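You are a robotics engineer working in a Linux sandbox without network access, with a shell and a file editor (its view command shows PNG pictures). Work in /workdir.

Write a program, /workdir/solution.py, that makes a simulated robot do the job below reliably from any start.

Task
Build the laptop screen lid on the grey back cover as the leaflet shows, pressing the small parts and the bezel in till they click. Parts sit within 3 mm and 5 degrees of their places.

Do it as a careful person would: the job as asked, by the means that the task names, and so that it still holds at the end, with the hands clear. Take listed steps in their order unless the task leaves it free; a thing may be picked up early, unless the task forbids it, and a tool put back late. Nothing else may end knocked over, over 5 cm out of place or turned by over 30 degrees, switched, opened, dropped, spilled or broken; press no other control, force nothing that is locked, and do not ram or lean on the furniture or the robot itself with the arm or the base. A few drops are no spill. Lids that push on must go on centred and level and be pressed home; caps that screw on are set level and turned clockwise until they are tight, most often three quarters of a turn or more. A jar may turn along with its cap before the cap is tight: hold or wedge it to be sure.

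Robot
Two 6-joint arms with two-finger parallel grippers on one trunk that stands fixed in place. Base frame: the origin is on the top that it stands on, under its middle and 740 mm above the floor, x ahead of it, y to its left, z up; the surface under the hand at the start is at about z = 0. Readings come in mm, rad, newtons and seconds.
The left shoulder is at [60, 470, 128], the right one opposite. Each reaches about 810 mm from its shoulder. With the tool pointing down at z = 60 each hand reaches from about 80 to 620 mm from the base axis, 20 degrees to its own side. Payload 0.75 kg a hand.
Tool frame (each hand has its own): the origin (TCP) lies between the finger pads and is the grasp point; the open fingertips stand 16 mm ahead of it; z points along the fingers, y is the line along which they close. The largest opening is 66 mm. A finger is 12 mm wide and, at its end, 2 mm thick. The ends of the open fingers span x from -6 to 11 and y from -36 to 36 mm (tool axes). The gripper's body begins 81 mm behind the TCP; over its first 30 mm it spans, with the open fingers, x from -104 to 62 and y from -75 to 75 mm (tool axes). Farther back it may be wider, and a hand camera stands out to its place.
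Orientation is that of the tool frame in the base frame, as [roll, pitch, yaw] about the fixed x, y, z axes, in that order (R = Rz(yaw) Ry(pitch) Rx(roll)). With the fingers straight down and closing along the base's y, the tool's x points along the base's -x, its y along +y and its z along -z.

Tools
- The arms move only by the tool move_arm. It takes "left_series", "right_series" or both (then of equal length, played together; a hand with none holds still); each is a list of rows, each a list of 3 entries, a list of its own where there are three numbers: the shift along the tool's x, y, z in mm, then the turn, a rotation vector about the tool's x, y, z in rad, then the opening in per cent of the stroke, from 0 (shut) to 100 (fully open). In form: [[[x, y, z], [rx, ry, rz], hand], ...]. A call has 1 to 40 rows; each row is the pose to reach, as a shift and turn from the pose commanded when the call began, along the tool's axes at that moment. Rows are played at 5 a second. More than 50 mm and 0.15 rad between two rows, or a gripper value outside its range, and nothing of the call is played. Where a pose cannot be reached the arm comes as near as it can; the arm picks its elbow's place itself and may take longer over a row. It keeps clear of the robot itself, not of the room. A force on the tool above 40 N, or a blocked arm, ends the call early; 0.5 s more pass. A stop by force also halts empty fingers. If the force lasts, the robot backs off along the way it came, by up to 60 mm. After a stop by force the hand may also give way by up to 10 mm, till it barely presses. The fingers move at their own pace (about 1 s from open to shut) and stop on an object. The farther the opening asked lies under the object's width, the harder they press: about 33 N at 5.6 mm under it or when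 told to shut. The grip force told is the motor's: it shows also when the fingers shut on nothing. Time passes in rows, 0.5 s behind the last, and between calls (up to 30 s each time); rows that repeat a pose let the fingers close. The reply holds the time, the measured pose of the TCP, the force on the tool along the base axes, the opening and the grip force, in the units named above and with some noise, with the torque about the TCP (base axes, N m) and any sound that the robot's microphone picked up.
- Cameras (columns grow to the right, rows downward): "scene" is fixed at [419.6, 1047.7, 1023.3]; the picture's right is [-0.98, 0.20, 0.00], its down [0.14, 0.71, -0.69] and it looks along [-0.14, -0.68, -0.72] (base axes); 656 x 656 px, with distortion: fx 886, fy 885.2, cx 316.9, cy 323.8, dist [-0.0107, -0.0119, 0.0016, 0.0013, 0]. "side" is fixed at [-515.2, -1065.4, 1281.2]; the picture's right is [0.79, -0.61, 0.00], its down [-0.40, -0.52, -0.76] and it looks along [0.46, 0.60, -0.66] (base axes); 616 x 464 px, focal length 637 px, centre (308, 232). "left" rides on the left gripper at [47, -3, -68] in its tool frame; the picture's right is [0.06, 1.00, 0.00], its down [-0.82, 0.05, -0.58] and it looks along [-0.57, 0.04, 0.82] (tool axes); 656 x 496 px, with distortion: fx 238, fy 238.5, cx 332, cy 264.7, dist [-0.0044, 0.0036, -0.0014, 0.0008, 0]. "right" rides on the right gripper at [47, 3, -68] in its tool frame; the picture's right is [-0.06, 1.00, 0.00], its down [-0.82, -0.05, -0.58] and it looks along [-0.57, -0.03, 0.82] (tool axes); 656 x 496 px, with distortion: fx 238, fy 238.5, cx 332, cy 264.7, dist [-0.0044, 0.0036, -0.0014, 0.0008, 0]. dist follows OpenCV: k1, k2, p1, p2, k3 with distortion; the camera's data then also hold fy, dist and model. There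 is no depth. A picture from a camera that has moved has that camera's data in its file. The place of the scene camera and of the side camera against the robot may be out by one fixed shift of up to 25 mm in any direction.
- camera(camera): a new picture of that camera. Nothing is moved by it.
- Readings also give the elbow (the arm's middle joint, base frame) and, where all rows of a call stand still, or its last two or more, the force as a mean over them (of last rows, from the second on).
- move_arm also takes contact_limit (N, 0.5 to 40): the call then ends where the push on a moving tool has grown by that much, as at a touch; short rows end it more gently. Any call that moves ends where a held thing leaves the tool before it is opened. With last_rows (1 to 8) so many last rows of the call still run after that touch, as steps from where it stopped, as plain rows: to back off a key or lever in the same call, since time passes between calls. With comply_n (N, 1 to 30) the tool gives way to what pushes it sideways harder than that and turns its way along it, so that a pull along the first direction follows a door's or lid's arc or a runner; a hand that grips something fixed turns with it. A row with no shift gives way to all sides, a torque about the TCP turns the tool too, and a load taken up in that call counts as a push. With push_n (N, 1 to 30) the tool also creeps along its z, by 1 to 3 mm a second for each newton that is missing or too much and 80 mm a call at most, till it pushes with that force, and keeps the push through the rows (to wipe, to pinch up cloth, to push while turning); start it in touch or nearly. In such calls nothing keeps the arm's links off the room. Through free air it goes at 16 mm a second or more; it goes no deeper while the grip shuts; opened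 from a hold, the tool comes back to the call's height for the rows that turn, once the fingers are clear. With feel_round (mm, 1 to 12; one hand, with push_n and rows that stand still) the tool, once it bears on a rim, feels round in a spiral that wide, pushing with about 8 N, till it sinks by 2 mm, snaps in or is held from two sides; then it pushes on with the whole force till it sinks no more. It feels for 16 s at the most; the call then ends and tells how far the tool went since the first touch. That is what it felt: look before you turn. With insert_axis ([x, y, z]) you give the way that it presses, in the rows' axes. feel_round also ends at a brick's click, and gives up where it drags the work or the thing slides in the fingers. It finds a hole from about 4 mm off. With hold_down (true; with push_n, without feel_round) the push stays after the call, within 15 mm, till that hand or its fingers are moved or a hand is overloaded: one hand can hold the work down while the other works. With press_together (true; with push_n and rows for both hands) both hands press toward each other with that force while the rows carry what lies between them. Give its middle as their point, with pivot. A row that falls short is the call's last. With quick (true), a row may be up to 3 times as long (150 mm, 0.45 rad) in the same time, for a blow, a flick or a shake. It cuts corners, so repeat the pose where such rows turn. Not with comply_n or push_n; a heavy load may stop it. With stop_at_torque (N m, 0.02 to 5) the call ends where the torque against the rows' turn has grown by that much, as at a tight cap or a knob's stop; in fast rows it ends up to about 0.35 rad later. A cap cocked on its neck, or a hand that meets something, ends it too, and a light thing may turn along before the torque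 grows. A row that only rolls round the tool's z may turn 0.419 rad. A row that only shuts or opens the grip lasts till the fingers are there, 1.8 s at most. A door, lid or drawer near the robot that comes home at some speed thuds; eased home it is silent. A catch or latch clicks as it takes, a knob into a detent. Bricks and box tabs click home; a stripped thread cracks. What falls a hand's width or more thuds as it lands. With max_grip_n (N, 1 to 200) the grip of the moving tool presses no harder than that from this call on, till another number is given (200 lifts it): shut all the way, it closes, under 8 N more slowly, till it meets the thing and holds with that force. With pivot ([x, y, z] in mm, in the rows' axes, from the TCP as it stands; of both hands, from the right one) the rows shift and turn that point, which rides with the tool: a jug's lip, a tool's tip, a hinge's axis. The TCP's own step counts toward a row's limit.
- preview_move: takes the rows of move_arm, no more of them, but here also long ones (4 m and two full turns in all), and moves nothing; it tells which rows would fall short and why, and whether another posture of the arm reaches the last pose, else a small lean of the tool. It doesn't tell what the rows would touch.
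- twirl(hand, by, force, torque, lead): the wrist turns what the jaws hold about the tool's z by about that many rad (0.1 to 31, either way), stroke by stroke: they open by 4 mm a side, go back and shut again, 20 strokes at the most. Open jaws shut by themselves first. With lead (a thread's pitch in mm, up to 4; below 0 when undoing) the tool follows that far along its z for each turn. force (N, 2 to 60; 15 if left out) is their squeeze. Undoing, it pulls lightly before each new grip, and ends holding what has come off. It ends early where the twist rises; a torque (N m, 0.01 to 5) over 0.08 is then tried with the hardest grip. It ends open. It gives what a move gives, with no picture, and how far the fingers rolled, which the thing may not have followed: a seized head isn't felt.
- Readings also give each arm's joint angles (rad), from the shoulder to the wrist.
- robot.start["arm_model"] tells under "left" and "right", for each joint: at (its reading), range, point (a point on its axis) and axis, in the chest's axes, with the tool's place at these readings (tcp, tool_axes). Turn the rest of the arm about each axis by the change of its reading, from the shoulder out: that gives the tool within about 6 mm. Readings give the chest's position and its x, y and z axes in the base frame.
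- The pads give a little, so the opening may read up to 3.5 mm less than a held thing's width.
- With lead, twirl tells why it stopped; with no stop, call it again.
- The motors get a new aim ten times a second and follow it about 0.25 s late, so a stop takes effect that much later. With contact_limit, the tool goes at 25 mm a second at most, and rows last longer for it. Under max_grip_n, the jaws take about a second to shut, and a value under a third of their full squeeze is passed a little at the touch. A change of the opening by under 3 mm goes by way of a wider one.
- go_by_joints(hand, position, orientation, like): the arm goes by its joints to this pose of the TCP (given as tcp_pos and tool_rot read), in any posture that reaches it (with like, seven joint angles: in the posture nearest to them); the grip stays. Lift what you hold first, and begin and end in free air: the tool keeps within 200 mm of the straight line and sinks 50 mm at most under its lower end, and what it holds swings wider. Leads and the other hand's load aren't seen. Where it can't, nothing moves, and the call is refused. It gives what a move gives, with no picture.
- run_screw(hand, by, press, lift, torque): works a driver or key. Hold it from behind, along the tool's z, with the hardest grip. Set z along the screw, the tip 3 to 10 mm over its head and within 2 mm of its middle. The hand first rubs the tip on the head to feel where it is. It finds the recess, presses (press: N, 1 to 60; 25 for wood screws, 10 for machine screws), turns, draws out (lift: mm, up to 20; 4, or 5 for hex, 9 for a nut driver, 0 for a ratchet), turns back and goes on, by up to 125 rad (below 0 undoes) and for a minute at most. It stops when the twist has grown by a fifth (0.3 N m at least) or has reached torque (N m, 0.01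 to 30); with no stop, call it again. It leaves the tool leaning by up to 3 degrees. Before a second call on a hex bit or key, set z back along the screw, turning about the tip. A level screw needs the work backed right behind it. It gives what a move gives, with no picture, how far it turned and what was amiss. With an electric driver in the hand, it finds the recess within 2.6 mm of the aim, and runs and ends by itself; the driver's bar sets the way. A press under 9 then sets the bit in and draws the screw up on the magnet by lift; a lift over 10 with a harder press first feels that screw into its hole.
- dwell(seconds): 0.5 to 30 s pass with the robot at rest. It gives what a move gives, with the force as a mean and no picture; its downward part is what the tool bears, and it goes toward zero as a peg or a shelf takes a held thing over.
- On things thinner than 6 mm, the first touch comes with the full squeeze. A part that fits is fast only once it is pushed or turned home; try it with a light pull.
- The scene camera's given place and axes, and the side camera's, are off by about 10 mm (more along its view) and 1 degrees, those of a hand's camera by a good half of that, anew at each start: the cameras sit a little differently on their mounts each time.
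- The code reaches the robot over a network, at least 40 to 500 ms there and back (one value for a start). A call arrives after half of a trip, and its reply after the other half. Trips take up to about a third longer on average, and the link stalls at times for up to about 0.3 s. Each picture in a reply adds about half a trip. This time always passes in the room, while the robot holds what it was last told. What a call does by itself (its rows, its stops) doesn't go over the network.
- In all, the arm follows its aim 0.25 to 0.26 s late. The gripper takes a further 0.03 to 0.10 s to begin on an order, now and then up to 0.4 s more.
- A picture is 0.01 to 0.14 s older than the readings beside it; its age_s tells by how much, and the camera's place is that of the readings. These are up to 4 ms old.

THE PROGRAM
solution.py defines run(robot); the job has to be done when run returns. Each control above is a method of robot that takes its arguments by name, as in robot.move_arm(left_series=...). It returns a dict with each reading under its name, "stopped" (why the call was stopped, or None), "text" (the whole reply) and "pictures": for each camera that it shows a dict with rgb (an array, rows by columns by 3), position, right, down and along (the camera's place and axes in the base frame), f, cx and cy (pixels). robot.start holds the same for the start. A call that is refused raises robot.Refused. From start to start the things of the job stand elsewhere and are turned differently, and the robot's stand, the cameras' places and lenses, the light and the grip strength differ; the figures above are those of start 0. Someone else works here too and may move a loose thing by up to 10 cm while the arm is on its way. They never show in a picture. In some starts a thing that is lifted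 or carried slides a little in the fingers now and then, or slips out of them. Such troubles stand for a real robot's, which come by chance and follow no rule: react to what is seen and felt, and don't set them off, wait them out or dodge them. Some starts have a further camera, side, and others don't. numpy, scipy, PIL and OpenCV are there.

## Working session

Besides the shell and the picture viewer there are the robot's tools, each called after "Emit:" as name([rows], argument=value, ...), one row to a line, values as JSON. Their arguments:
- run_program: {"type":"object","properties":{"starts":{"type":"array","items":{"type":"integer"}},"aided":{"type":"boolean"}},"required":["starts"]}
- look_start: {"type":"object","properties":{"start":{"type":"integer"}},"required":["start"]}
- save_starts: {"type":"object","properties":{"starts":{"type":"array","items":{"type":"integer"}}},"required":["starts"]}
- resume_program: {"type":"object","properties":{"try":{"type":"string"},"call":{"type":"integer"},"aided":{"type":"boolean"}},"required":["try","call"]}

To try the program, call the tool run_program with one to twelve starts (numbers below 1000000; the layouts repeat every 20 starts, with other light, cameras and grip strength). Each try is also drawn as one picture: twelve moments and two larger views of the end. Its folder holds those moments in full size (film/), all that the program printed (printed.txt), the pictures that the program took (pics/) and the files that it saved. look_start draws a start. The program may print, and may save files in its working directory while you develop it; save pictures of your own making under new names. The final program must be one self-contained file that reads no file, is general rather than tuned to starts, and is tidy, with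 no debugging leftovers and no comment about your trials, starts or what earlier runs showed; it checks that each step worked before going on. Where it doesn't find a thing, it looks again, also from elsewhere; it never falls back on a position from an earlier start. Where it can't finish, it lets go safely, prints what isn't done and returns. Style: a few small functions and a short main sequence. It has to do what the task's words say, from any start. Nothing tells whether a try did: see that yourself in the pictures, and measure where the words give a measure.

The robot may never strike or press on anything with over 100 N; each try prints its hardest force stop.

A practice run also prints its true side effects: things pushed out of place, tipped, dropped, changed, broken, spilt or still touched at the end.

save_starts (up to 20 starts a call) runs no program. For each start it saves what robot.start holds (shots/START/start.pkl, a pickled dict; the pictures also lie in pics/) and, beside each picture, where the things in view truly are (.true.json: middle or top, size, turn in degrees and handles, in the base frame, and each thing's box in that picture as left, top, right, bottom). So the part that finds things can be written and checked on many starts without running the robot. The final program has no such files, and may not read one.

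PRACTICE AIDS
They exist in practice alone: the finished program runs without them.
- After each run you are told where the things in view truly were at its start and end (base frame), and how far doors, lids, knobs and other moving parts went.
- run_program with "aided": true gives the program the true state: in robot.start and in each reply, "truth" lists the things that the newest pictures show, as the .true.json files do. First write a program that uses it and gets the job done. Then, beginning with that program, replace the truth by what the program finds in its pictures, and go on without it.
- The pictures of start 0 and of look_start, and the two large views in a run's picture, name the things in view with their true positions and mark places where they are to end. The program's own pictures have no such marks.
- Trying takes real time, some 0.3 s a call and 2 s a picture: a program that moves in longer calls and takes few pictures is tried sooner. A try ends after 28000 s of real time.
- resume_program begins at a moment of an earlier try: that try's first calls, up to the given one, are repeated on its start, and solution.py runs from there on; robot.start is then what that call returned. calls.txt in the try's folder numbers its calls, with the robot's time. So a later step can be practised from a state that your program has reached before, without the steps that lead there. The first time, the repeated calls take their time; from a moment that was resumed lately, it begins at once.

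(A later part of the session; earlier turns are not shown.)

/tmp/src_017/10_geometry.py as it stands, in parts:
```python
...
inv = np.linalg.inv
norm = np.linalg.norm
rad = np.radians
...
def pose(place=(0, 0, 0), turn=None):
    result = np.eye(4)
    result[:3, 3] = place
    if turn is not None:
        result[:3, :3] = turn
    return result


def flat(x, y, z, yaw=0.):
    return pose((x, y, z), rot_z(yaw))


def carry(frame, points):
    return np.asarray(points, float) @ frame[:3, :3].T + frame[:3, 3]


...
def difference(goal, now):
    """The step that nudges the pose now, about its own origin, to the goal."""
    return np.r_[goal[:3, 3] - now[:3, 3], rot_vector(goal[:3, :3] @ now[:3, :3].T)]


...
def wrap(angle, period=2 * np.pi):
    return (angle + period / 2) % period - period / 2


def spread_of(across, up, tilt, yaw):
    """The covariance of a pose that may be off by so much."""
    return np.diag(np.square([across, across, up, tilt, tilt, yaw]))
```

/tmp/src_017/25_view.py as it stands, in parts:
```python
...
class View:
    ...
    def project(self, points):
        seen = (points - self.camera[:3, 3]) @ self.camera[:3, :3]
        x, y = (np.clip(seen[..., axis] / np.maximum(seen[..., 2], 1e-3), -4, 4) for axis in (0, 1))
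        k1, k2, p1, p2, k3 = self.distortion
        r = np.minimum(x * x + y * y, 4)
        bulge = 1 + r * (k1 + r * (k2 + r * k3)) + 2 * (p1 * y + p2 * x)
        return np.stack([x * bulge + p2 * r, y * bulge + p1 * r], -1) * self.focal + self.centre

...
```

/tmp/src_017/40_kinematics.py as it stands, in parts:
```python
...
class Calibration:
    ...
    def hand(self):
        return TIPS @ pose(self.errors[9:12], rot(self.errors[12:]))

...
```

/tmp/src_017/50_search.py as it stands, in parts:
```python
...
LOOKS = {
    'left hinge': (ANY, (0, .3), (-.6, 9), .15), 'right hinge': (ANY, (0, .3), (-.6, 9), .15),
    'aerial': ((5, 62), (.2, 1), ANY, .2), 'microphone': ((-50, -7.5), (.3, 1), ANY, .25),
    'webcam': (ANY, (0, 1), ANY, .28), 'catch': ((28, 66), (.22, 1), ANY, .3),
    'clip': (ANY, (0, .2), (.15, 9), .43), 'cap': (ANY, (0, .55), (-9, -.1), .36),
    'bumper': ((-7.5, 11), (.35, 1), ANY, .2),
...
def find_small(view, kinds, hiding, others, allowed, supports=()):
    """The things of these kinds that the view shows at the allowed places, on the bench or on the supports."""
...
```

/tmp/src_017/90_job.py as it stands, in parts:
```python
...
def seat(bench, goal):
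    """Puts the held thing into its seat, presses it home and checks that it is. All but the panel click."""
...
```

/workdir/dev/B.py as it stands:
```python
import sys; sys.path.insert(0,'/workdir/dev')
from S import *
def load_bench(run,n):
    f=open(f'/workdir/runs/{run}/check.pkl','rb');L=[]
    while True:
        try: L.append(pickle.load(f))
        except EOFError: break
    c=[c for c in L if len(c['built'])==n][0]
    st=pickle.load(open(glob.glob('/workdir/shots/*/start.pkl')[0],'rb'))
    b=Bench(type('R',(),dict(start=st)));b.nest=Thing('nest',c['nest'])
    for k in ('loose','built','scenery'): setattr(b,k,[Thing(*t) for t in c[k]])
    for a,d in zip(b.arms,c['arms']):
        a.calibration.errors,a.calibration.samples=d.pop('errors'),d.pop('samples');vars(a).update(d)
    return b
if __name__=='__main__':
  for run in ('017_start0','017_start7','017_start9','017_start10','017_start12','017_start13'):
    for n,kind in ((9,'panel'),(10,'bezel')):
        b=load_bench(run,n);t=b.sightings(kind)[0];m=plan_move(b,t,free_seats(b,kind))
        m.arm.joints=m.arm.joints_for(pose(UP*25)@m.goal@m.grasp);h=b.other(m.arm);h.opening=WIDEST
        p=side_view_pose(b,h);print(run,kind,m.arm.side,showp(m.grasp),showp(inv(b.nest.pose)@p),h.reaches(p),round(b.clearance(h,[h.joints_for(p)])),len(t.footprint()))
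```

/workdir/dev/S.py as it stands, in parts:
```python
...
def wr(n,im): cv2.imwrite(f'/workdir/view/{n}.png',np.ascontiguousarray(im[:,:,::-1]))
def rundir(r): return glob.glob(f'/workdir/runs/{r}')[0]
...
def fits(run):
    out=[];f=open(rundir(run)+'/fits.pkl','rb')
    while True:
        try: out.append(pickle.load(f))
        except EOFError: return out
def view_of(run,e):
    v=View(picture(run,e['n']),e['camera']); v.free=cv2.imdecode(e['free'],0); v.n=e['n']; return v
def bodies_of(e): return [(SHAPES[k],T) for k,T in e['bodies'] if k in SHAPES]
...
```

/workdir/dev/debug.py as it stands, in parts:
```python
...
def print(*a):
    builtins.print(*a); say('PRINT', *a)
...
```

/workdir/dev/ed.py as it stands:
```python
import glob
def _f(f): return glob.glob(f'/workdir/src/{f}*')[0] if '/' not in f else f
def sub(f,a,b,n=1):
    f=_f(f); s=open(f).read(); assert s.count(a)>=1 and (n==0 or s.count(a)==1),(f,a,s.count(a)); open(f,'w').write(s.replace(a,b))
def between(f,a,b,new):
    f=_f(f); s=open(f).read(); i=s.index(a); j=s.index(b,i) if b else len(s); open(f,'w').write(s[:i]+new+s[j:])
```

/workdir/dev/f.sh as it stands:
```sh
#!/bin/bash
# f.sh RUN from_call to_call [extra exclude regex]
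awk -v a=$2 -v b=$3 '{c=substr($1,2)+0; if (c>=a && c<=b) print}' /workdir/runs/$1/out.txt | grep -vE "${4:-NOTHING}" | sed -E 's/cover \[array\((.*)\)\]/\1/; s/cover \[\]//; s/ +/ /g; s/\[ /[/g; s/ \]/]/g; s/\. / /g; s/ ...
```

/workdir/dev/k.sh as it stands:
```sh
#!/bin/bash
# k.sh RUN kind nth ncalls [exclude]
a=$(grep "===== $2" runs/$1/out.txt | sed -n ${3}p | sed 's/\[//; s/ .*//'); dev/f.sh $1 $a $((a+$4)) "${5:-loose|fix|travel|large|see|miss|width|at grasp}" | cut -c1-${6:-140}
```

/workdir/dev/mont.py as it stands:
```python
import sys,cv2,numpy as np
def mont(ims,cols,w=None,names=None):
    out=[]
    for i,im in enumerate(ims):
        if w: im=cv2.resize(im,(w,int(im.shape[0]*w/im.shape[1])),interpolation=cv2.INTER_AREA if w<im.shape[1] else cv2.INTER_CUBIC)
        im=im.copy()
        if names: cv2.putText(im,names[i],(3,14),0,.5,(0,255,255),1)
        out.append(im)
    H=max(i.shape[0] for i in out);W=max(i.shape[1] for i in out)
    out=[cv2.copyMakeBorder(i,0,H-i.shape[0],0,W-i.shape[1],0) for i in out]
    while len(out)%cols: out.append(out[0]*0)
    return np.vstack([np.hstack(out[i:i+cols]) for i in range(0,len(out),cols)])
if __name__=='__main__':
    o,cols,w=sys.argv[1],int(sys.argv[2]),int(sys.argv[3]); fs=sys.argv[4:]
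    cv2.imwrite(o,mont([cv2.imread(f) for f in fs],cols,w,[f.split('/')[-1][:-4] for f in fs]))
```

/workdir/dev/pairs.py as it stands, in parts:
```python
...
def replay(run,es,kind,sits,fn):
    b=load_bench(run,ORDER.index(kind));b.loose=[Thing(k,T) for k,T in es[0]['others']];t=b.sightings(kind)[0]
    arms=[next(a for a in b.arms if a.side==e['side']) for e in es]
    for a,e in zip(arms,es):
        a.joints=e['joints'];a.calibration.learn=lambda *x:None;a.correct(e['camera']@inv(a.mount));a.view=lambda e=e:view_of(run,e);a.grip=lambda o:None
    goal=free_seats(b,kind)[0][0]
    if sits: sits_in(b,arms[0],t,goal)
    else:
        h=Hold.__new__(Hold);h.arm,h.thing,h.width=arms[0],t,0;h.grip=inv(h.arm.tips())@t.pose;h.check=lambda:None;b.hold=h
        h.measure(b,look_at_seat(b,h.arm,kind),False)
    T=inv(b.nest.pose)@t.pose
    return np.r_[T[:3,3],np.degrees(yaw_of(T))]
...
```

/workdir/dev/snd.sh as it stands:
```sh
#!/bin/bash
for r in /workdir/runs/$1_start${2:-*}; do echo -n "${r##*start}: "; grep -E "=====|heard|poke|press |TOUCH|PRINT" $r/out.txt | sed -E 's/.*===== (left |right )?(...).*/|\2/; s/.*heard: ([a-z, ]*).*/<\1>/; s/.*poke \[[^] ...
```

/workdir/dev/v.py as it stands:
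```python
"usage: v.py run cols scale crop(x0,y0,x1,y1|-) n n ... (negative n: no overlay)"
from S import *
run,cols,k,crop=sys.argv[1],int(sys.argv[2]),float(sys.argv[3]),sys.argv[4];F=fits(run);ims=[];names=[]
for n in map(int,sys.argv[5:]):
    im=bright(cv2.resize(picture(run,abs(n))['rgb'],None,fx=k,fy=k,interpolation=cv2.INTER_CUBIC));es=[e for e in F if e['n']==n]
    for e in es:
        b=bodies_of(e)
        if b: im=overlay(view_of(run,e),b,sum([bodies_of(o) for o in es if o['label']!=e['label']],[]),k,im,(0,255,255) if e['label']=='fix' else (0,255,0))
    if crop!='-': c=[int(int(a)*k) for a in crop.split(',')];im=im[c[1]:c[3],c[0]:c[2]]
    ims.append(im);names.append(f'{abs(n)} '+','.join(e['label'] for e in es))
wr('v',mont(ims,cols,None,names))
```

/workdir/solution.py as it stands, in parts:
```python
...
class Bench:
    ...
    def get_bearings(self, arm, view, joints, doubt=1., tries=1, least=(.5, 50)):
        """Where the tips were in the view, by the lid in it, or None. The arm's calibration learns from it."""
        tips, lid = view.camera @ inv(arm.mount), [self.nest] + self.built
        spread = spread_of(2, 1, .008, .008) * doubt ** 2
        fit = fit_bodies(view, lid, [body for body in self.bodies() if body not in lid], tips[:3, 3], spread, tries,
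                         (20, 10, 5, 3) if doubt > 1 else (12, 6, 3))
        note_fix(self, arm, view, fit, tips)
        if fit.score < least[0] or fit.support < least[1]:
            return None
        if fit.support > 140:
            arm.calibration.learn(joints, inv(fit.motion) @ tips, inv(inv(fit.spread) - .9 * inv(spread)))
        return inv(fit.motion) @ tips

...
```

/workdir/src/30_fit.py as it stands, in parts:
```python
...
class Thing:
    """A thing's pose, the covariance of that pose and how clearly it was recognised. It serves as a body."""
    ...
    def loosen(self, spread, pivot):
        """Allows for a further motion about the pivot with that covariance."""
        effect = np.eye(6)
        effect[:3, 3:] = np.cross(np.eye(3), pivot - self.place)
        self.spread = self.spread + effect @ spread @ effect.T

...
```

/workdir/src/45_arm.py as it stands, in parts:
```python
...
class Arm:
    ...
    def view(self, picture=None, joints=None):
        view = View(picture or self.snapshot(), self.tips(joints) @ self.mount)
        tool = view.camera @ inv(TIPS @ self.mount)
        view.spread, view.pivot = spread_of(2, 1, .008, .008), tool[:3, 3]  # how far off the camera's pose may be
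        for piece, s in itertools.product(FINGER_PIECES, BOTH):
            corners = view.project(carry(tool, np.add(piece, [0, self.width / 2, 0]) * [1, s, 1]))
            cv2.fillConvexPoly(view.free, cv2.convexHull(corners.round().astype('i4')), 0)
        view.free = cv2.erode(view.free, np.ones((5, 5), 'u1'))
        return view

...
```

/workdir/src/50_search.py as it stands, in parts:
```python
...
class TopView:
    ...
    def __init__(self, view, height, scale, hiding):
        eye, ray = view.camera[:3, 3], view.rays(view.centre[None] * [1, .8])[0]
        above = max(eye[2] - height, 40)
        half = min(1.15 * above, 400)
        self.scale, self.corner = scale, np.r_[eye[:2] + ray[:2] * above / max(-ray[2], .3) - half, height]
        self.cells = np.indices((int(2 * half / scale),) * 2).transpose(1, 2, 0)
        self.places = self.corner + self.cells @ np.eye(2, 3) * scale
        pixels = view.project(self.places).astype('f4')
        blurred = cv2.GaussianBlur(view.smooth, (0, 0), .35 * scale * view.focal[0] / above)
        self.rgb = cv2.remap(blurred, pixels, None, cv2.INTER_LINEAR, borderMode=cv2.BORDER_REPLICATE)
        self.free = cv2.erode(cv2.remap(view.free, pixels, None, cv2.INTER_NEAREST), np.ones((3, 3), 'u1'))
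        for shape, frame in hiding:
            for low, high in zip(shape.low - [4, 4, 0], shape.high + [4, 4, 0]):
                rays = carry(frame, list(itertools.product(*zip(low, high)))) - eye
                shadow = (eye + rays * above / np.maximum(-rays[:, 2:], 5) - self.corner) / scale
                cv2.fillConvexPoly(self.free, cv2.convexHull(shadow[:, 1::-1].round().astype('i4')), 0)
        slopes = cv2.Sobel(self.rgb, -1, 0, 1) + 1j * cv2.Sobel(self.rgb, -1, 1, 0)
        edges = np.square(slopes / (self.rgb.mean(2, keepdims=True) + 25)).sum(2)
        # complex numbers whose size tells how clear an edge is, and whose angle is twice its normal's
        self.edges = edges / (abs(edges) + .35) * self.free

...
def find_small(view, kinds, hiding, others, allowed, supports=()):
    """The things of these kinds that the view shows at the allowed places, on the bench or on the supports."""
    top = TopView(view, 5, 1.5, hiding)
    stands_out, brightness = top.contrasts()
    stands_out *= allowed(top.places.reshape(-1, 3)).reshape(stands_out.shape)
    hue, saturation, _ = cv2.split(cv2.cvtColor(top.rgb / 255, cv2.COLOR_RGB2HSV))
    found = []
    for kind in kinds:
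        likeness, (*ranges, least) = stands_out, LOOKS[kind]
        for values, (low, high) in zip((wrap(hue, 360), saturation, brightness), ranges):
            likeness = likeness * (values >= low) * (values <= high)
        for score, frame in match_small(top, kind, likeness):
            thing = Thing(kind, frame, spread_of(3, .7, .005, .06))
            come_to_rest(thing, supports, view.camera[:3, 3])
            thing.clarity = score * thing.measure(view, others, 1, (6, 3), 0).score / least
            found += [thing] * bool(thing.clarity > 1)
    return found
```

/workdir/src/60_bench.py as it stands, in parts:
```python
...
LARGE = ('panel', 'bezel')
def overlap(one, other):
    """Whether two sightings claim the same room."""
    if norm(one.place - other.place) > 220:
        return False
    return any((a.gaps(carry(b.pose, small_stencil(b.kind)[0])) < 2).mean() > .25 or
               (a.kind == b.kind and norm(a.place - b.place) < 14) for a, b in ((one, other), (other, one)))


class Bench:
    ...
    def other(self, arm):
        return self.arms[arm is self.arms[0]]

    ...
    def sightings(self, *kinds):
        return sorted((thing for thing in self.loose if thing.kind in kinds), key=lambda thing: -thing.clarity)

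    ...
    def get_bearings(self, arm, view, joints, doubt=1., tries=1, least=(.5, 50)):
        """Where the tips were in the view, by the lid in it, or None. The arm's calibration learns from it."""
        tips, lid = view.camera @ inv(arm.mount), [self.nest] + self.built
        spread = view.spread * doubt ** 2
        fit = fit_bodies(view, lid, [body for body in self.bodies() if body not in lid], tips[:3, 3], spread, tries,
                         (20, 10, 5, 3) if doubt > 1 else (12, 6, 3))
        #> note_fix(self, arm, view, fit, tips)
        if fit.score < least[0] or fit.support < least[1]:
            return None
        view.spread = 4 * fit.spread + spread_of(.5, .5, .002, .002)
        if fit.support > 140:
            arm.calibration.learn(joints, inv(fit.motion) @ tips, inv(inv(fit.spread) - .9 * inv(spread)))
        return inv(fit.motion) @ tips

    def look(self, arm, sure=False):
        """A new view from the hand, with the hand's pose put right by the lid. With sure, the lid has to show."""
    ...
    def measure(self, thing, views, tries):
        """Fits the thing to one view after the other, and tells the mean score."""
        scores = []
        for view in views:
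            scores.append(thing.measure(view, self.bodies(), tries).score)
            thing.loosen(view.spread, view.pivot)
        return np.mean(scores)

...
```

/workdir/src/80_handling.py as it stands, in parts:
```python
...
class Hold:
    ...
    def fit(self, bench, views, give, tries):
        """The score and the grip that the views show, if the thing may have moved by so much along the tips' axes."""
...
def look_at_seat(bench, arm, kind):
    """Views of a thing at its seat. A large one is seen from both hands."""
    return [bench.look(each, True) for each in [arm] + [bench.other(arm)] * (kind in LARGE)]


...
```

```bash
cd /workdir/dev; export OMP_NUM_THREADS=1; sed -i "s/v.n=e\['n'\]; return v/v.n=e['n']; v.spread=spread_of(2,1,.008,.008); v.pivot=carry(v.camera,(0,0,83)); return v/" S.py; sed -i "s/h.measure(b,look_at_seat(b,h.arm,kind),False)/h.measure(b,look_at_seat(b,h.arm,kind),t.place[2]>26)/" pairs.py; python3 pairs.py 018 panel > /tmp/a & python3 pairs.py 018 bezel; wait; cat /tmp/a; ./f.sh 018_start1 385 403 "travel|loose" | cut -c1-130
```

```text
   0 379 False [-0.5 -2.2 -1.5 -0.6]
   1 398 False [-1.9  5.   3.  -0.7]
   16 373 False [-2.5 -0.2  0.8  0.6]
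   16 382 False [-1.8  0.4 -1.6 -0.4]
   16 388 False [-2.1 -1.1 -0.9  0. ]
   16 412 True [-2.5 -0.2 -1.2 -0.3]
   17 380 False [-1.6  0.1  0.4 -0.1]
   2 393 False [-1.7 -0.6  2.3 -0.2]
   4 488 False [ 0.3  1.7 -0.5  0.8]
bezel 47 mean [-0.43, 0.07, 0.53, -0.11] sd [0.98, 0.94, 1.65, 0.28]
panel 42 mean [-0.0, 0.57, 1.32, 0.07] sd [0.41, 0.33, 1.18, 0.23]
[386] see bezel 386 0.73/246 [0.3 -3.8 0.4 0.1 -0 -0] [31.2 -421 9 -0.9 -1.7 150]
[389] see bezel 389 0.78/168 [-0.2 -0.7 -0.8 -0.1 -0.4 0] [30.9 -421.7 8.1 -1 -1.3 150]
[391] at grasp [-0.2 -0.6 0 0 -0.1 0.3] bias [-0 -0.9 0.4 0.1 0.7 -0.7]
[392] width 31.7
[394] see bezel 394 0.87/165 [-0.1 0.6 0 0.3 -0.2 -0.2] [26.4 -419.6 37.7 -1.2 -2 150.3]
[394] TRUE bezel [29 -416 33 0 0 150] tilt 2 [33.0, 53.0] est-true [-2.6 -3.6 4.7] 
[396] side view 90 15 True 50
[398] fix right 398 0.58/241 [-0.2 -0 -1.3 -0.1 -0.5 -0.6]
[399] fix left 399 0.67/349 [1.7 -1.2 1.1 0.4 0.2 -0.2]
[399] see bezel 398 0.76/148 [-0.1 0.4 -1 -0.6 0.5 0.9] [-0.6 -2.2 32.6 -0.7 0.2 0.4]
[399] see bezel 399 0.51/273 [0.1 -0.6 -0.3 0.2 -0.1 -0.4] [-0.6 -2.7 32.3 -0.5 0.2 0]
[399] TRUE bezel [1 -7 30 0 0 1] tilt 1 [30.0, 44.0] est-true [-1.6 4.3 2.3] [0., 1]
[402] fix right 402 0.70/274 [1.2 -1.3 0.2 -0.3 0.3 0.4]
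[403] fix left 403 0.64/210 [0.2 -0.3 1 0.1 -0.1 0.1]
[403] see bezel 402 0.63/122 [-0.2 0.3 -0 -0 0.1 0.4] [1.5 0.1 16.8 0 0.3 0.9]
[403] see bezel 403 0.42/234 [-0.1 -2.6 0.2 0.2 0.3 -0.4] [1.2 -2.5 16.9 0.2 0.6 0.5]
[403] TRUE bezel [2 -5 13 0 0 1] tilt 1 [13.0, 30.0] est-true [-0.8 2.5 3.9] [0., 1]
[403] miss [-1.4 2.4 -5.8 -0.2 -0.6 -0.5]
```

```bash
cd /workdir && python3 - <<'E'
import sys; sys.path.insert(0,'dev')
from ed import *
sub('45',"        view.spread, view.pivot = spread_of(2, 1, .008, .008), tool[:3, 3]  # how far off the camera's pose may be\n","")
sub('60',"spread = view.spread * doubt ** 2","spread = spread_of(2, 1, .008, .008) * doubt ** 2")
sub('60',"        view.spread = 4 * fit.spread + spread_of(.5, .5, .002, .002)\n","")
sub('60',"            thing.loosen(view.spread, view.pivot)\n","            thing.loosen(np.diag([.3, 3, .7, .004, .002, .001]) ** 2, thing.place)  # a view along the lid tells little of y\n")
E
cd dev; export OMP_NUM_THREADS=1; python3 pairs.py 018 panel > /tmp/a & python3 pairs.py 018 bezel; wait; cat /tmp/a
```

```text
   0 379 False [-0.5 -2.1 -1.8 -0.5]
   16 373 False [-2.5 -0.3  0.7  0.7]
   16 382 False [-1.8  0.3 -1.6 -0.4]
   16 412 True [-2.1 -0.3 -1.1 -0.1]
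   4 488 False [-0.5  2.7 -2.1  0.4]
bezel 47 mean [-0.5, -0.04, 0.55, -0.09] sd [0.79, 0.68, 1.73, 0.24]
panel 42 mean [0.03, 0.58, 1.49, 0.05] sd [0.43, 0.32, 1.25, 0.23]
```

```bash
cd /workdir && python3 - <<'E'
import sys; sys.path.insert(0,'dev')
from ed import *
sub('80','''    """Views of a thing at its seat. A large one is seen from both hands."""
    return [bench.look(each, True) for each in [arm] + [bench.other(arm)] * (kind in LARGE)]''','''    """Views of a thing at its seat. A large one, which hides much of the lid, is also seen from the other hand."""
    return [bench.look(arm, kind != 'panel')] + ([bench.look(bench.other(arm), True)] if kind in LARGE else [])''')
E
dev/k.sh 018_start4 bumper 2 120 "loose|travel|large|miss|poke|press|fix" 125 | head -48
```

```text
[634] TRUE bumper [90 -126 15 0 0 180] tilt 0 [15.0, 22.0] est-true [0 0 -0.3] 
[634] ===== bumper
[634] == move bumper left 0.0 grasp [0 0 4.6 0 0 90] from [477 308.5 -0.1 -0 -0 155.4] to [421.9 114 14 0 0 -2.5]
[637] see bumper 637 0.75/28 [0 0 0 -0 0 0.3] [136.9 321.9 0 0 -0 158.5]
[640] see bumper 640 0.64/31 [-0.4 0 0 -0 0 -0.4] [136.5 321.9 0 0 -0 158.1]
[640] at grasp [-0.1 -0 0.7 0 -0.1 -0.4] bias [0.3 -1.5 0.5 0 1.2 -0.2]
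[641] width 6.2
[643] see bumper 643 0.55/7 [-0.2 -0.4 -0 0 -0 0] [135.9 322.1 28.7 -0.2 -0.3 158.2]
[643] see bumper 643 0.55/7 [-0.2 -0.5 -0 0 0 0] [135.9 322 28.7 -0.2 -0.3 158.2]
[643] TRUE bumper [137 322 29 0 0 158] tilt 88 [29.0, 36.0] est-true [-1.1 0.1 -0.3] 
[645] see bumper 645 0.54/7 [-0.1 -0.3 -0 0 -0 -0.1] [89 125.9 38.3 -0.2 -0 -0.4]
[645] TRUE bumper [89 125 40 0 0 0] tilt 89 [40.0, 47.0] est-true [0.2 1.2 -1.7] 
[649] TRUE bumper [91 124 26 0 0 0] tilt 89 [26.0, 34.0] est-true [-0 0.9 -1.6] 
[650] TOUCH bumper [-0.1 -0.1 1.9 0.6 0.4 -0.2]
[656] see bumper 656 0.67/20 [0.5 -1.5 0.4 0.4 -0.6 0.1] [90 126 14.7 0 0 0]
[656] SITS bumper [0.65] [0 0 0.7 0 0 0]
[656] TRUE bumper [91 123 18 0 0 0] tilt 90 [18.0, 25.0] est-true [-1 3 -3.3] 
[665] TRUE bumper [91 123 18 0 0 0] tilt 90 [18.0, 25.0] est-true [-1 3 -3.3] 
[674] TRUE bumper [92 122 18 0 0 0] tilt 90 [18.0, 25.0] est-true [-2 4 -3.3] 
[674] PRINT the bumper did not click
[674] == move bumper left 5.7 grasp [0 0 4.6 0 0 -90] from [421.9 114 14.7 0 0 -2.5] to [421.9 114 14 0 0 -2.5]
[676] see bumper 676 0.68/26 [-0 0.1 0.3 -0.1 0 -0.5] [90.8 123.3 18.6 -0.1 0 -0.1]
[680] see bumper 680 0.62/31 [0.3 1.1 0.1 0.1 0.2 0.3] [91.1 124.4 18.7 0 0.3 0.2]
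[682] at grasp [0.7 -0.3 -0.1 -0.3 -0.1 0.1] bias [0.4 0.4 -0 -1.3 -0.5 1.7]
[683] width 0.0
[683] PRINT the bumper is not in the fingers as it should be
[686] == move bumper left 2.0 grasp [0 0 4.6 0 0 90] from [421.4 112.6 18.1 0 0 177.7] to [421.9 114 14 0 0 -2.5]
[688] see bumper 688 0.75/29 [-0.1 0.5 0.5 -0 0.1 -0.1] [89.4 126.4 18.9 -0.1 0.1 0.5]
[691] see bumper 691 0.69/34 [0.1 0.8 0.3 -0.4 -0.4 0] [89.5 127.2 19.2 -0.4 -0.3 0.6]
[692] at grasp [-0.1 -0.2 -0.1 -0.5 -0.4 0.1] bias [0.4 0.1 -0.2 -1.8 -1.5 2]
[693] width 0.0
[693] PRINT the bumper is not in the fingers as it should be
[696] == move bumper left 2.0 grasp [0 0 4.6 0 0 90] from [421.4 112.4 18.1 -0 -0 -0.5] to [421.9 114 14 0 0 -2.5]
[698] see bumper 698 0.76/29 [-0 -0.1 0.2 -0.3 0.1 0.1] [90 123.9 18.4 0.3 -0.1 179.5]
[698] == move bumper left 1.8 grasp [0 0 4.6 0 0 90] from [421.9 111.9 18.4 0.3 -0.1 177] to [421.9 114 14 0 0 -2.5]
[700] see bumper 700 0.51/14 [-0.1 0.2 0.1 -0 0.1 0.4] [89.6 123.5 9.2 -0 0.1 -0.2]
[700] == move bumper left 13.5 grasp [0 0 4.6 0 0 90] from [421.5 111.5 9.2 -0 0.1 -2.7] to [421.9 114 14 0 0 -2.5]
[702] see bumper 702 0.73/29 [0 -0.1 0.2 -0.3 0 -0.5] [90 124 18.5 -0.3 -0 -0.7]
[705] see bumper 705 0.65/31 [0.1 -0.3 0.4 -0.3 0.2 -0.2] [90.1 123.7 18.9 -0.6 0.2 -0.9]
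[705] at grasp [-0.6 0.2 0.1 -0.2 0.4 -0.2] bias [0.4 0.1 0.2 -2.2 -1.6 1.9]
[706] width 6.2
[708] see bumper 708 0.51/7 [0 -0 0 -0 -0 0] [90.5 122.8 46.7 -1 -0 -0.7]
[708] TRUE bumper [90 123 43 0 0 0] tilt 95 [43.0, 54.0] est-true [0.5 -0.2 3.7] 
[710] see bumper 710 0.38/5 [-0 -0 0 -0 -0 -0] [90.2 125.8 37.1 -0.2 0.1 -0.2]
[710] see bumper 710 0.42/6 [0.1 -0 0 -0 -0 0] [90.2 125.8 37.2 -0.2 0.1 -0.2]
[710] TRUE bumper [89 126 33 0 0 1] tilt 95 [33.0, 44.0] est-true [1.2 -0.2 4.1] 
[712] TRUE bumper [90 125 20 0 0 1] tilt 95 [20.0, 32.0] est-true [0.4 0.5 4.4] 
[713] TOUCH bumper [0.2 -0.6 4.2 0.6 0.3 0.1]
```

```bash
cd /workdir && dev/k.sh 018_start8 panel 1 22 "loose|miss|poke|press" 150 | head -24; grep -E "see panel|large panel" runs/018_start8/out.txt | head -40 | awk 'NR%5==0' | cut -c1-140
```

```text
[303] fix right 303 0.73/582 [-0.7 0.1 0.1 -0.1 0.1 -0.1]
[303] see clip 303 0.86/35 [-0.5 -0.2 -0.1 0.3 -0 -0.2] [-88.6 -55 9.7 0 0 0]
[303] SITS clip [0.86] [0 0 0.7 0 0 0]
[303] TRUE clip [-88 -55 9 0 0 0] tilt 0 [9.0, 16.0] est-true [-0.6 0 0.7] [1., 0]
[303] ===== panel
[303] == move panel left 0.0 grasp [3 85.3 7 0 0 0] from [407.8 397.1 -4.1 -0.8 -1.3 2.3] to [355.6 2.9 12 0 0 -1.2]
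[303] travel right [275 -470 200 0 0 26.2] [37]
[304] travel left [407.2 482.6 41.7 -0.8 -1.3 2.3] [31]
[306] see panel 306 0.43/70 [-8.8 2 5.3 2.7 0.5 2.7] [46.8 395.3 -4.1 -0.8 -1.3 3.6]
[311] see panel 311 0.33/42 [7.2 4 0 -0.6 -0.7 0.1] [46.8 395.3 -4.1 -0.8 -1.3 3.6]
[313] TEXT stopped in row 3 (left hand): the force on the tool passed its limit at 42 N 
[313] PRINT the left arm was stopped: stopped in row 3 (left hand): the force on the tool passed its limit at 42 N 
[315] == move panel left 1.5 grasp [3 85.3 7 0 0 0] from [407.8 397.1 -4.1 -0.8 -1.3 2.3] to [355.6 2.9 12 0 0 -1.2]
[315] travel left [407.2 482.6 41.7 -0.8 -1.3 2.3] [31]
[317] see panel 317 0.21/38 [-5.5 1.6 0.3 0.5 0.3 0.4] [46.8 395.3 -4.1 -0.8 -1.3 3.6]
[317] PRINT the panel is not where it was seen
[317] travel left [387.8 403.7 216 0 0 -11.8] [119]
[319] fix left 319 0.70/519 [-1.7 0.7 -0.3 0 -0.1 0.1]
[319] large panel 319 0.91 705 [405.6 399.1 9.4 -0.4 -5.8 3.4]
[319] large panel 319 0.56 394 [414 398.9 9.2 -0.7 3.8 -176.1]
[319] large panel 319 0.57 411 [409.8 336 12.5 0.3 -1.9 3.3]
[319] large panel 319 0.35 218 [418.6 335.9 13.6 -2 -2.4 -175.6]
[319] == move panel left 3.0 grasp [3 85.3 7 0 0 0] from [405.6 399.1 9.4 -0.4 -5.8 3.4] to [355.6 2.9 12 0 0 -1.2]
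[319] travel left [402.9 484.4 56 -0.4 -5.8 3.4] [28]
[21 31s]   large panel 21 0.7 551 [321.6   3.3  20.4   1.1  -0.7  -1.6]
[21 31s]   large panel 11 0.47 233 [381.2 -30.2  -4.6   2.9   1.3  -1.2]
[21 31s]   large panel 19 0.45 279 [387.2  20.4  17.4   1.1  -4.4 178.2]
[21 31s]   large panel 21 0.34 255 [325.2  -3.7  10.9   2.5  -6.9 176.9]
[31 69s]  see panel 23 0.90/281 [ 0.9 -0.2 -0.5 -0.  -0.  -0.1] [ 41.9 396.3  10.3  -0.6  -5.7   4.9]
[31 69s]  see panel 7 0.87/330 [-1.   3.1 -0.3  0.   0.1  0.2] [ 41.  397.8  10.3  -0.5  -5.8   5. ]
[31 69s]  see panel 19 0.79/85 [ 0.2  0.4  0.6 -0.  -0.2  0.1] [ 41.  396.5   9.7  -0.7  -5.8   4.9]
[50 108s]   large panel 50 0.63 534 [332.6   2.2  18.4   2.2  -6.8  -0.6]
```

```bash
cd /workdir && grep -E "see panel" runs/018_start8/out.txt | awk '{split($6,a,"/"); if (a[1]>=.5) print}' | sed -E 's/ +/ /g' | sed -n 8,22p | cut -c1-120; grep "TRUE bumper" runs/018_start4/out.txt | tail -7 | cut -c1-110; for k in panel bezel; do echo $k hover; for r in runs/01[78]_*; do grep -A6 "== move $k" $r/out.txt | grep "see $k" | awk '{print $6}' | head -3; done | sort | tr '\n' ' ' | cut -c1-250; echo; done; python3 dev/v.py 018_start4 3 5 270,170,400,290 -637 -640 -676
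```

```text
[31 69s] see panel 31 0.80/407 [ 0.1 2.6 -0.8 -0.1 -0.1 0.1] [ 41.1 396.7 10.6 -0.5 -5.8 4.9]
[31 69s] see panel 5 0.89/614 [ 0.9 -2. 0.1 -0. -0. -0.1] [ 42. 394.7 10.7 -0.5 -5.8 4.8]
[31 69s] see panel 7 0.87/330 [-1. 3.1 -0.3 0. 0.1 0.2] [ 41. 397.8 10.3 -0.5 -5.8 5. ]
[31 69s] see panel 11 0.88/498 [ 0.5 -1.3 -0.9 0.1 0.1 -0.1] [ 41.5 396.5 9.5 -0.4 -5.7 4.9]
[31 69s] see panel 13 0.91/654 [ 0.8 -1.4 -0.3 -0.1 -0.1 -0. ] [ 42.4 395.1 9.2 -0.6 -5.8 4.9]
[31 69s] see panel 15 0.57/50 [-0.2 1.4 -0.2 -0. 0. -0.3] [ 42.2 396.5 9.1 -0.6 -5.8 4.6]
[31 69s] see panel 17 0.89/277 [-1.4 -0.4 -0. -0. 0.1 0.2] [ 40.8 396.1 9. -0.6 -5.6 4.9]
[31 69s] see panel 19 0.79/85 [ 0.2 0.4 0.6 -0. -0.2 0.1] [ 41. 396.5 9.7 -0.7 -5.8 4.9]
[60 140s] see panel 52 0.69/22 [ 0.7 -3.5 -2.9 -0.3 -0.4 0.1] [ 41.7 393. 6.7 -1. -6.2 5. ]
[60 140s] see panel 54 0.84/306 [ 0.4 6.9 0.3 -0.1 0.5 -0.2] [ 42. 399.9 7. -1. -5.6 4.9]
[60 140s] see panel 52 0.71/22 [-0.8 -2.4 -1.2 -0.2 -0.5 0.3] [ 41.3 397.5 5.8 -1.3 -6.1 5.2]
[60 140s] see panel 54 0.85/307 [ 0.3 3. 1.6 0.4 0.4 -0.3] [ 41.6 400.5 7.4 -0.8 -5.7 4.8]
[60 140s] see panel 36 0.85/223 [ 3.7 1.6 1.5 0.2 0.2 -0.2] [ 45.2 402.2 8.9 -0.7 -5.5 4.7]
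[60 140s] see panel 38 0.86/208 [-2.3 -1. -0.2 0.1 0.2 0.2] [ 42.9 401.1 8.7 -0.5 -5.3 4.8]
[60 140s] see panel 40 0.83/147 [-0.7 1.1 -1.2 -0.1 -0.1 0.1] [ 42.2 402.1 7.5 -0.7 -5.4 4.9]
[728 1321s]  TRUE bumper [ 90. 125.  15.   0.   0.  -1.] tilt 90 [15.0, 25.0] est-true [ 0.   1.  -0.3] cover 
[737 1335s]  TRUE bumper [ 90. 125.  15.   0.   0.   1.] tilt 90 [15.0, 22.0] est-true [ 0.   1.  -0.3] cover 
[747 1350s]  TRUE bumper [ 90. 125.  41.   0.   0.   1.] tilt 86 [41.0, 49.0] est-true [-3.3  0.1  2.1] cover 
[749 1352s]  TRUE bumper [ 91. 127.  34.   0.   0.   0.] tilt 86 [34.0, 41.0] est-true [-2.5  0.   1.9] cover 
[753 1357s]  TRUE bumper [ 93. 125.  21.   0.   0.   0.] tilt 86 [21.0, 29.0] est-true [-2.4  0.8  2.3] cover 
[760 1367s]  TRUE bumper [ 91. 125.  14.   0.   0.   0.] tilt 33 [14.0, 24.0] est-true [-1.   1.   0.7] cover 
[768 1381s]  TRUE bumper [ 91. 125.  15.   0.   0.   0.] tilt 0 [15.0, 22.0] est-true [-1.   1.  -0.3] cover [
panel hover
0.21/38 0.33/42 0.43/70 0.57/89 0.57/91 0.59/125 0.60/103 0.61/284 0.62/104 0.65/133 0.67/139 0.68/291 0.69/368 0.71/90 0.72/121 0.73/390 0.74/272 0.74/281 0.75/397 0.76/287 0.76/93 0.77/191 0.77/303 0.77/62 0.78/206 0.78/274 0.79/179 0.79/184 0.80/1

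bezel hover
0.56/167 0.59/179 0.60/193 0.64/139 0.68/151 0.68/205 0.68/221 0.69/187 0.69/211 0.70/159 0.70/201 0.70/223 0.71/213 0.72/185 0.72/198 0.73/155 0.73/194 0.73/210 0.73/246 0.73/267 0.74/150 0.74/192 0.75/153 0.75/198 0.75/203 0.75/222 0.75/238 0.76/16
```

View /workdir/view/v.png

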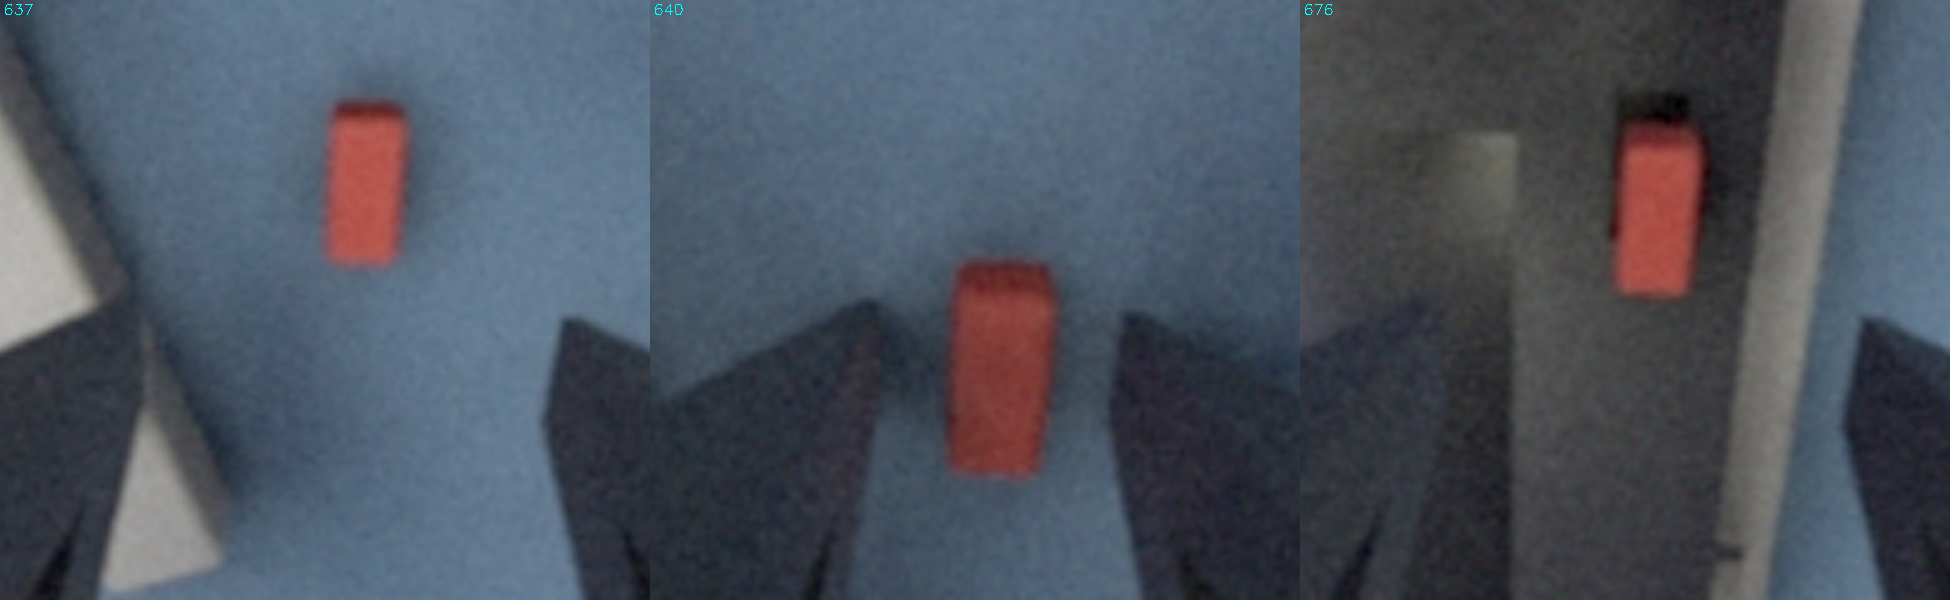

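```bash
cd /workdir; grep -E "see panel" runs/018_start8/out.txt | awk '{split($6,a,"/"); if (a[1]>=.5) print}' | sed -E 's/ +/ /g' | sed -n 23,32p | cut -c1-120; cat > dev/where.py <<'E'
"where.py RUN relx rely n_from n_to max : crops of the views that show that place"
from B import *
run=sys.argv[1];b=load_bench(run,0);P=carry(b.nest.pose,(float(sys.argv[2]),float(sys.argv[3]),3));ims=[];names=[]
for e in fits(run):
    if e['label']=='loose' and int(sys.argv[4])<=e['n']<=int(sys.argv[5]) and len(ims)<int(sys.argv[6]):
        v=view_of(run,e);u=v.project(P)
        if 0<u[0]<656 and 0<u[1]<496 and norm(v.camera[:3,3]-P)<400:
            ims.append(cv2.resize(cv2.getRectSubPix(v.rgb,(200,160),tuple(map(float,u))),None,fx=2,fy=2,interpolation=cv2.INTER_CUBIC));names.append(f"{e['n']} d{norm(v.camera[:3,3]-P):.0f}")
print(names);wr('v',mont(ims,4,None,names))
E
cd dev; python3 where.py 018_start15 218 -286 0 330 8
```

```text
[60 140s] see panel 48 0.77/57 [-1.6 -0.3 -1. -0.1 0.1 0.1] [ 40.6 401.7 6.5 -0.7 -5.3 5. ]
[60 140s] see panel 50 0.85/345 [ 1.7 -1.6 1.2 0.1 -0. -0.1] [ 42.3 400.2 7.8 -0.6 -5.3 4.9]
[63 177s] see panel 63 0.76/261 [-0.7 -2.8 1.3 -0. -0.1 -0.1] [ 41.6 397.4 9. -0.6 -5.5 4.8]
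[284 590s] see panel 284 0.57/78 [ 5.1 -2.2 -13.2 -0.4 4.1 -1.2] [ 46.8 395.3 -4.1 -0.8 -1.3 3.6]
[321 646s] see panel 321 0.87/148 [ 1.1 -0.4 0.7 0.1 -0.2 -0. ] [ 45.7 396.7 10.1 -0.4 -6. 4.6]
[324 650s] see panel 324 0.88/114 [ 0.3 -0. -0.1 0. -0. 0.1] [ 46.1 396.7 10. -0.3 -6. 4.6]
[330 657s] see panel 330 0.87/74 [-0.7 0.3 -1.2 0.8 0.6 0.1] [ 45.2 397.5 35.1 0.6 -5.5 4.5]
[334 668s] see panel 333 0.82/69 [-0.4 0. 0.1 -0.1 -0.1 0. ] [ 2.4 -1. 33.4 0.2 0.1 -0.2]
[334 668s] see panel 334 0.55/213 [-1. 0.4 -0.8 0.2 -0.6 -0.3] [ 1.4 -0.6 32.6 0.4 -0.5 -0.6]
[343 678s] see panel 342 0.86/72 [ 0.2 -0.3 -0.7 0.5 0.1 0.1] [ 2.4 -1.1 17.4 -0.3 -0.2 0.1]
['42 d371', '44 d310', '46 d311', '114 d359', '118 d291', '163 d357', '165 d351', '167 d325']
```

View /workdir/view/v.png

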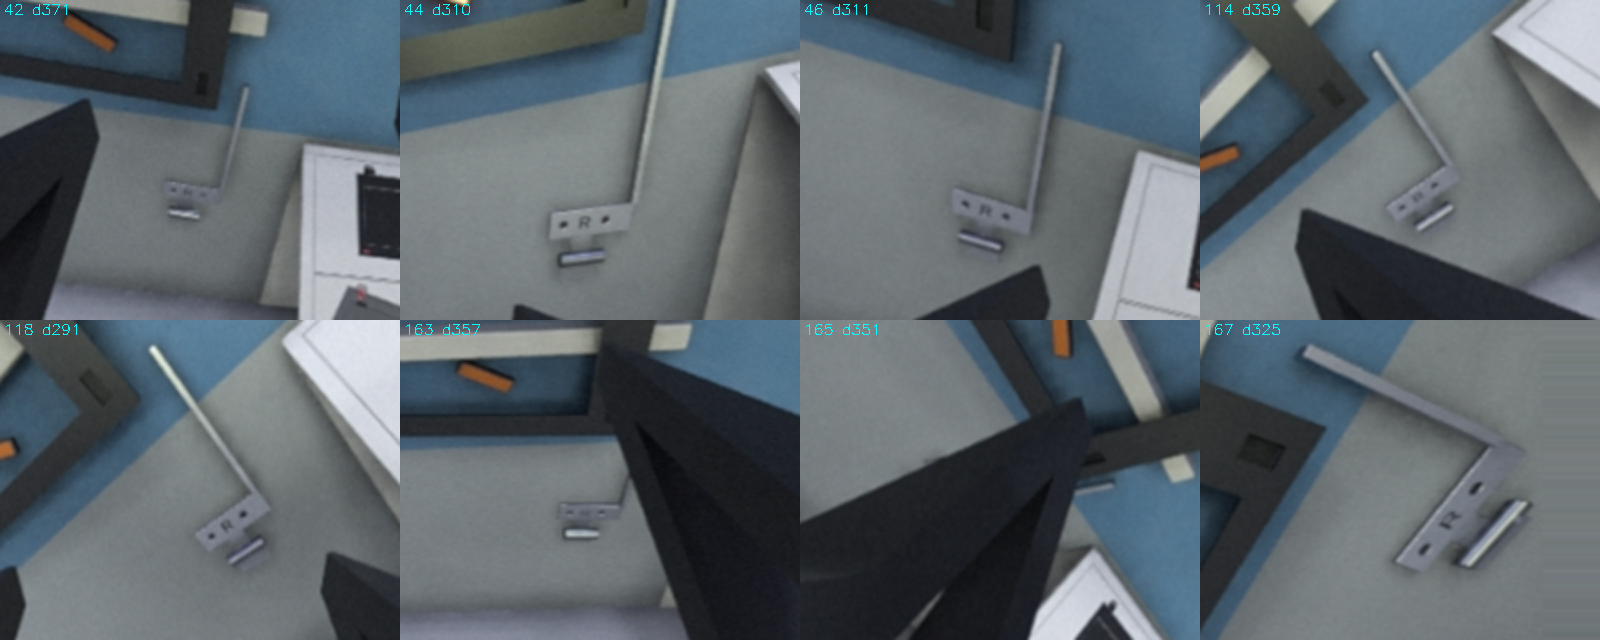

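```bash
cd /workdir && cat > dev/hinges.py <<'E'
from B import *
def truth(run,b):
    T={}
    for l in open(rundir(run)+'/out.txt'):
        m=re.search(r'  see (\w+ hinge) (\d+) ([\d.]+)/.*\[(.*)\]',l)
        if m and m[1] not in T and float(m[3])>.55: a=np.array(m[4].split(),float);T[m[1]]=b.nest.pose@flat(a[0],a[1],0,rad(a[5]))
    if run.endswith('start15'): T['right hinge']=b.nest.pose@flat(252.2,-292.4,0,rad(176.5))
    return T
def go(runs):
  for run in runs:
    b=load_bench(run,0);T=truth(run,b);large=b.sightings(*LARGE);hid=[b.nest]+b.scenery+large
    good=collections.defaultdict(list);bad=[];t0=time.time()
    for e in [e for e in fits(run) if e['label']=='loose'][:18]:
        v=view_of(run,e)
        for t in find_small(v,['left hinge','right hinge'],hid,large,b.holds_place):
            if t.kind in T and norm(difference(t.pose,T[t.kind])*[1,1,1,60,60,60])<16: good[t.kind].append(round(float(t.clarity),1))
            elif not any(overlap(t,Thing(k,p)) for k,p in T.items()): bad.append((round(float(t.clarity),1),e['n'],carry(inv(b.nest.pose),t.place)[:2].round().astype(int).tolist()))
            else: good['twin'].append(round(float(t.clarity),1))
    print(run[:3],run[9:],*[k[0]+str(sorted(good[k])[::-1][:3]) for k in('left hinge','right hinge','twin')],'false',len(bad),sorted(bad)[-1:],'%.0fs'%(time.time()-t0),flush=True)
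if __name__=='__main__':
    runs=sorted(os.path.basename(d) for p in sys.argv[1:] for d in glob.glob(f'/workdir/runs/{p}'))
    import multiprocessing as mp
    mp.Pool(2).map(go,[[r] for r in runs],1)
E
cd dev; export OMP_NUM_THREADS=1; python3 hinges.py '018_*' '017_start9' 017_start15 016_start9
```

```text
017 15 l[3.3, 2.5, 2.5] r[] t[] false 0 [] 14s
016 9 l[] r[] t[4.5, 2.8, 1.7] false 12 [(4.1, 40, [-117, -185])] 16s
017 9 l[4.8, 2.4, 1.5] r[] t[] false 12 [(4.7, 40, [-117, -184])] 15s
018 0 l[5.5, 3.8, 3.4] r[3.1, 2.5, 1.3] t[] false 0 [] 14s
018 1 l[2.0, 1.6, 1.2] r[2.7, 1.2] t[] false 1 [(1.1, 36, [-390, 163])] 11s
018 14 l[] r[4.3, 3.0, 1.9] t[] false 0 [] 14s
018 15 l[3.6, 2.6, 2.5] r[] t[] false 0 [] 10s
018 16 l[3.7, 3.3, 2.3] r[4.3, 3.1, 2.0] t[] false 0 [] 10s
018 17 l[3.7, 3.4, 1.2] r[3.4, 1.1] t[] false 0 [] 10s
018 18 l[4.0, 2.4, 1.4] r[4.3, 4.0, 3.1] t[1.4, 1.3, 1.2] false 0 [] 12s
018 2 l[2.0, 1.8] r[2.9, 1.3] t[] false 0 [] 10s
018 4 l[4.6, 3.9, 2.2] r[4.7, 3.7, 1.8] t[] false 0 [] 12s
018 5 l[4.4, 4.0, 3.0] r[2.4, 1.3] t[] false 0 [] 12s
018 6 l[3.5, 2.2, 1.8] r[3.5, 1.9, 1.2] t[1.1] false 0 [] 14s
018 8 l[3.8, 3.6, 1.9] r[2.6, 2.3, 1.5] t[] false 0 [] 11s
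```

```bash
cd /workdir && python3 - <<'E'
import sys; sys.path.insert(0,'dev')
from ed import *
sub('50',"""        likeness, (*ranges, least) = stands_out, LOOKS[kind]
        for values, (low, high) in zip((wrap(hue, 360), saturation, brightness), ranges):
            likeness = likeness * (values >= low) * (values <= high)
""","""        likeness, (*ranges, least) = stands_out, LOOKS[kind]
        for values, (low, high) in zip((wrap(hue, 360), saturation, brightness), ranges):
            likeness = likeness * (values >= low) * (values <= high)
        if 'hinge' in kind:  # it may mirror the bench so well that only its holes and rims stand out
            likeness = cv2.dilate(likeness, np.ones((9, 9)))
""")
E
cd dev; export OMP_NUM_THREADS=1; python3 hinges.py '018_start1*' '018_start2' 017_start15; python3 - <<'E'
import sys; sys.path.insert(0,'/workdir/dev')
from ed import *
sub('50',"(abs(edges) + .35)","(abs(edges) + .12)")
E
python3 hinges.py '018_start1*' '018_start2' 017_start15;  python3 - <<'E'
import sys; sys.path.insert(0,'/workdir/dev')
from ed import *
sub('50',"(abs(edges) + .12)","(abs(edges) + .35)")
E
```

```text
017 15 l[3.3, 2.7, 2.5] r[2.6, 2.2] t[] false 0 [] 20s
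018 1 l[2.5, 1.7, 1.6] r[3.7, 1.9] t[] false 2 [(1.3, 36, [-390, 163])] 24s
018 15 l[3.6, 2.7, 2.7] r[2.6, 2.6, 1.0] t[1.1] false 0 [] 15s
018 14 l[2.2, 1.8, 1.1] r[4.3, 3.3, 2.0] t[1.1] false 1 [(1.0, 36, [-391, 208])] 23s
018 16 l[4.0, 3.8, 2.8] r[4.6, 3.5, 2.6] t[1.1] false 0 [] 16s
018 17 l[4.5, 4.1, 1.5] r[4.5, 1.5, 1.4] t[] false 0 [] 20s
018 18 l[4.0, 2.6, 1.6] r[4.6, 4.2, 4.1] t[1.7, 1.6, 1.3] false 1 [(1.1, 36, [-388, 111])] 20s
018 2 l[2.1, 2.1] r[3.3, 1.7, 1.0] t[] false 0 [] 21s
017 15 l[3.8, 3.2, 3.0] r[3.0, 2.0, 1.6] t[1.2, 1.2] false 3 [(1.0, 46, [136, -361])] 20s
018 1 l[3.0, 2.1, 1.8] r[3.8, 2.0] t[1.1] false 5 [(1.5, 36, [-390, 163])] 24s
018 14 l[2.5, 2.2, 1.4] r[4.6, 3.7, 2.2] t[] false 3 [(1.2, 36, [-391, 208])] 25s
018 15 l[4.0, 3.1, 3.1] r[3.0, 3.0, 1.5] t[1.4, 1.2] false 1 [(1.0, 46, [85, -332])] 26s
018 16 l[4.4, 3.9, 2.8] r[4.8, 3.9, 3.3] t[1.1, 1.1] false 1 [(1.1, 15, [204, 196])] 17s
018 17 l[4.7, 4.2, 1.9] r[4.6, 2.2, 1.9] t[1.1, 1.0] false 1 [(1.0, 46, [212, -204])] 18s
018 18 l[4.3, 2.9, 2.1] r[4.4, 4.2, 3.4] t[1.7, 1.2, 1.1] false 3 [(1.2, 36, [-388, 111])] 19s
018 2 l[2.5, 2.2, 1.2] r[3.4, 2.2, 1.6] t[1.2] false 0 [] 14s
```

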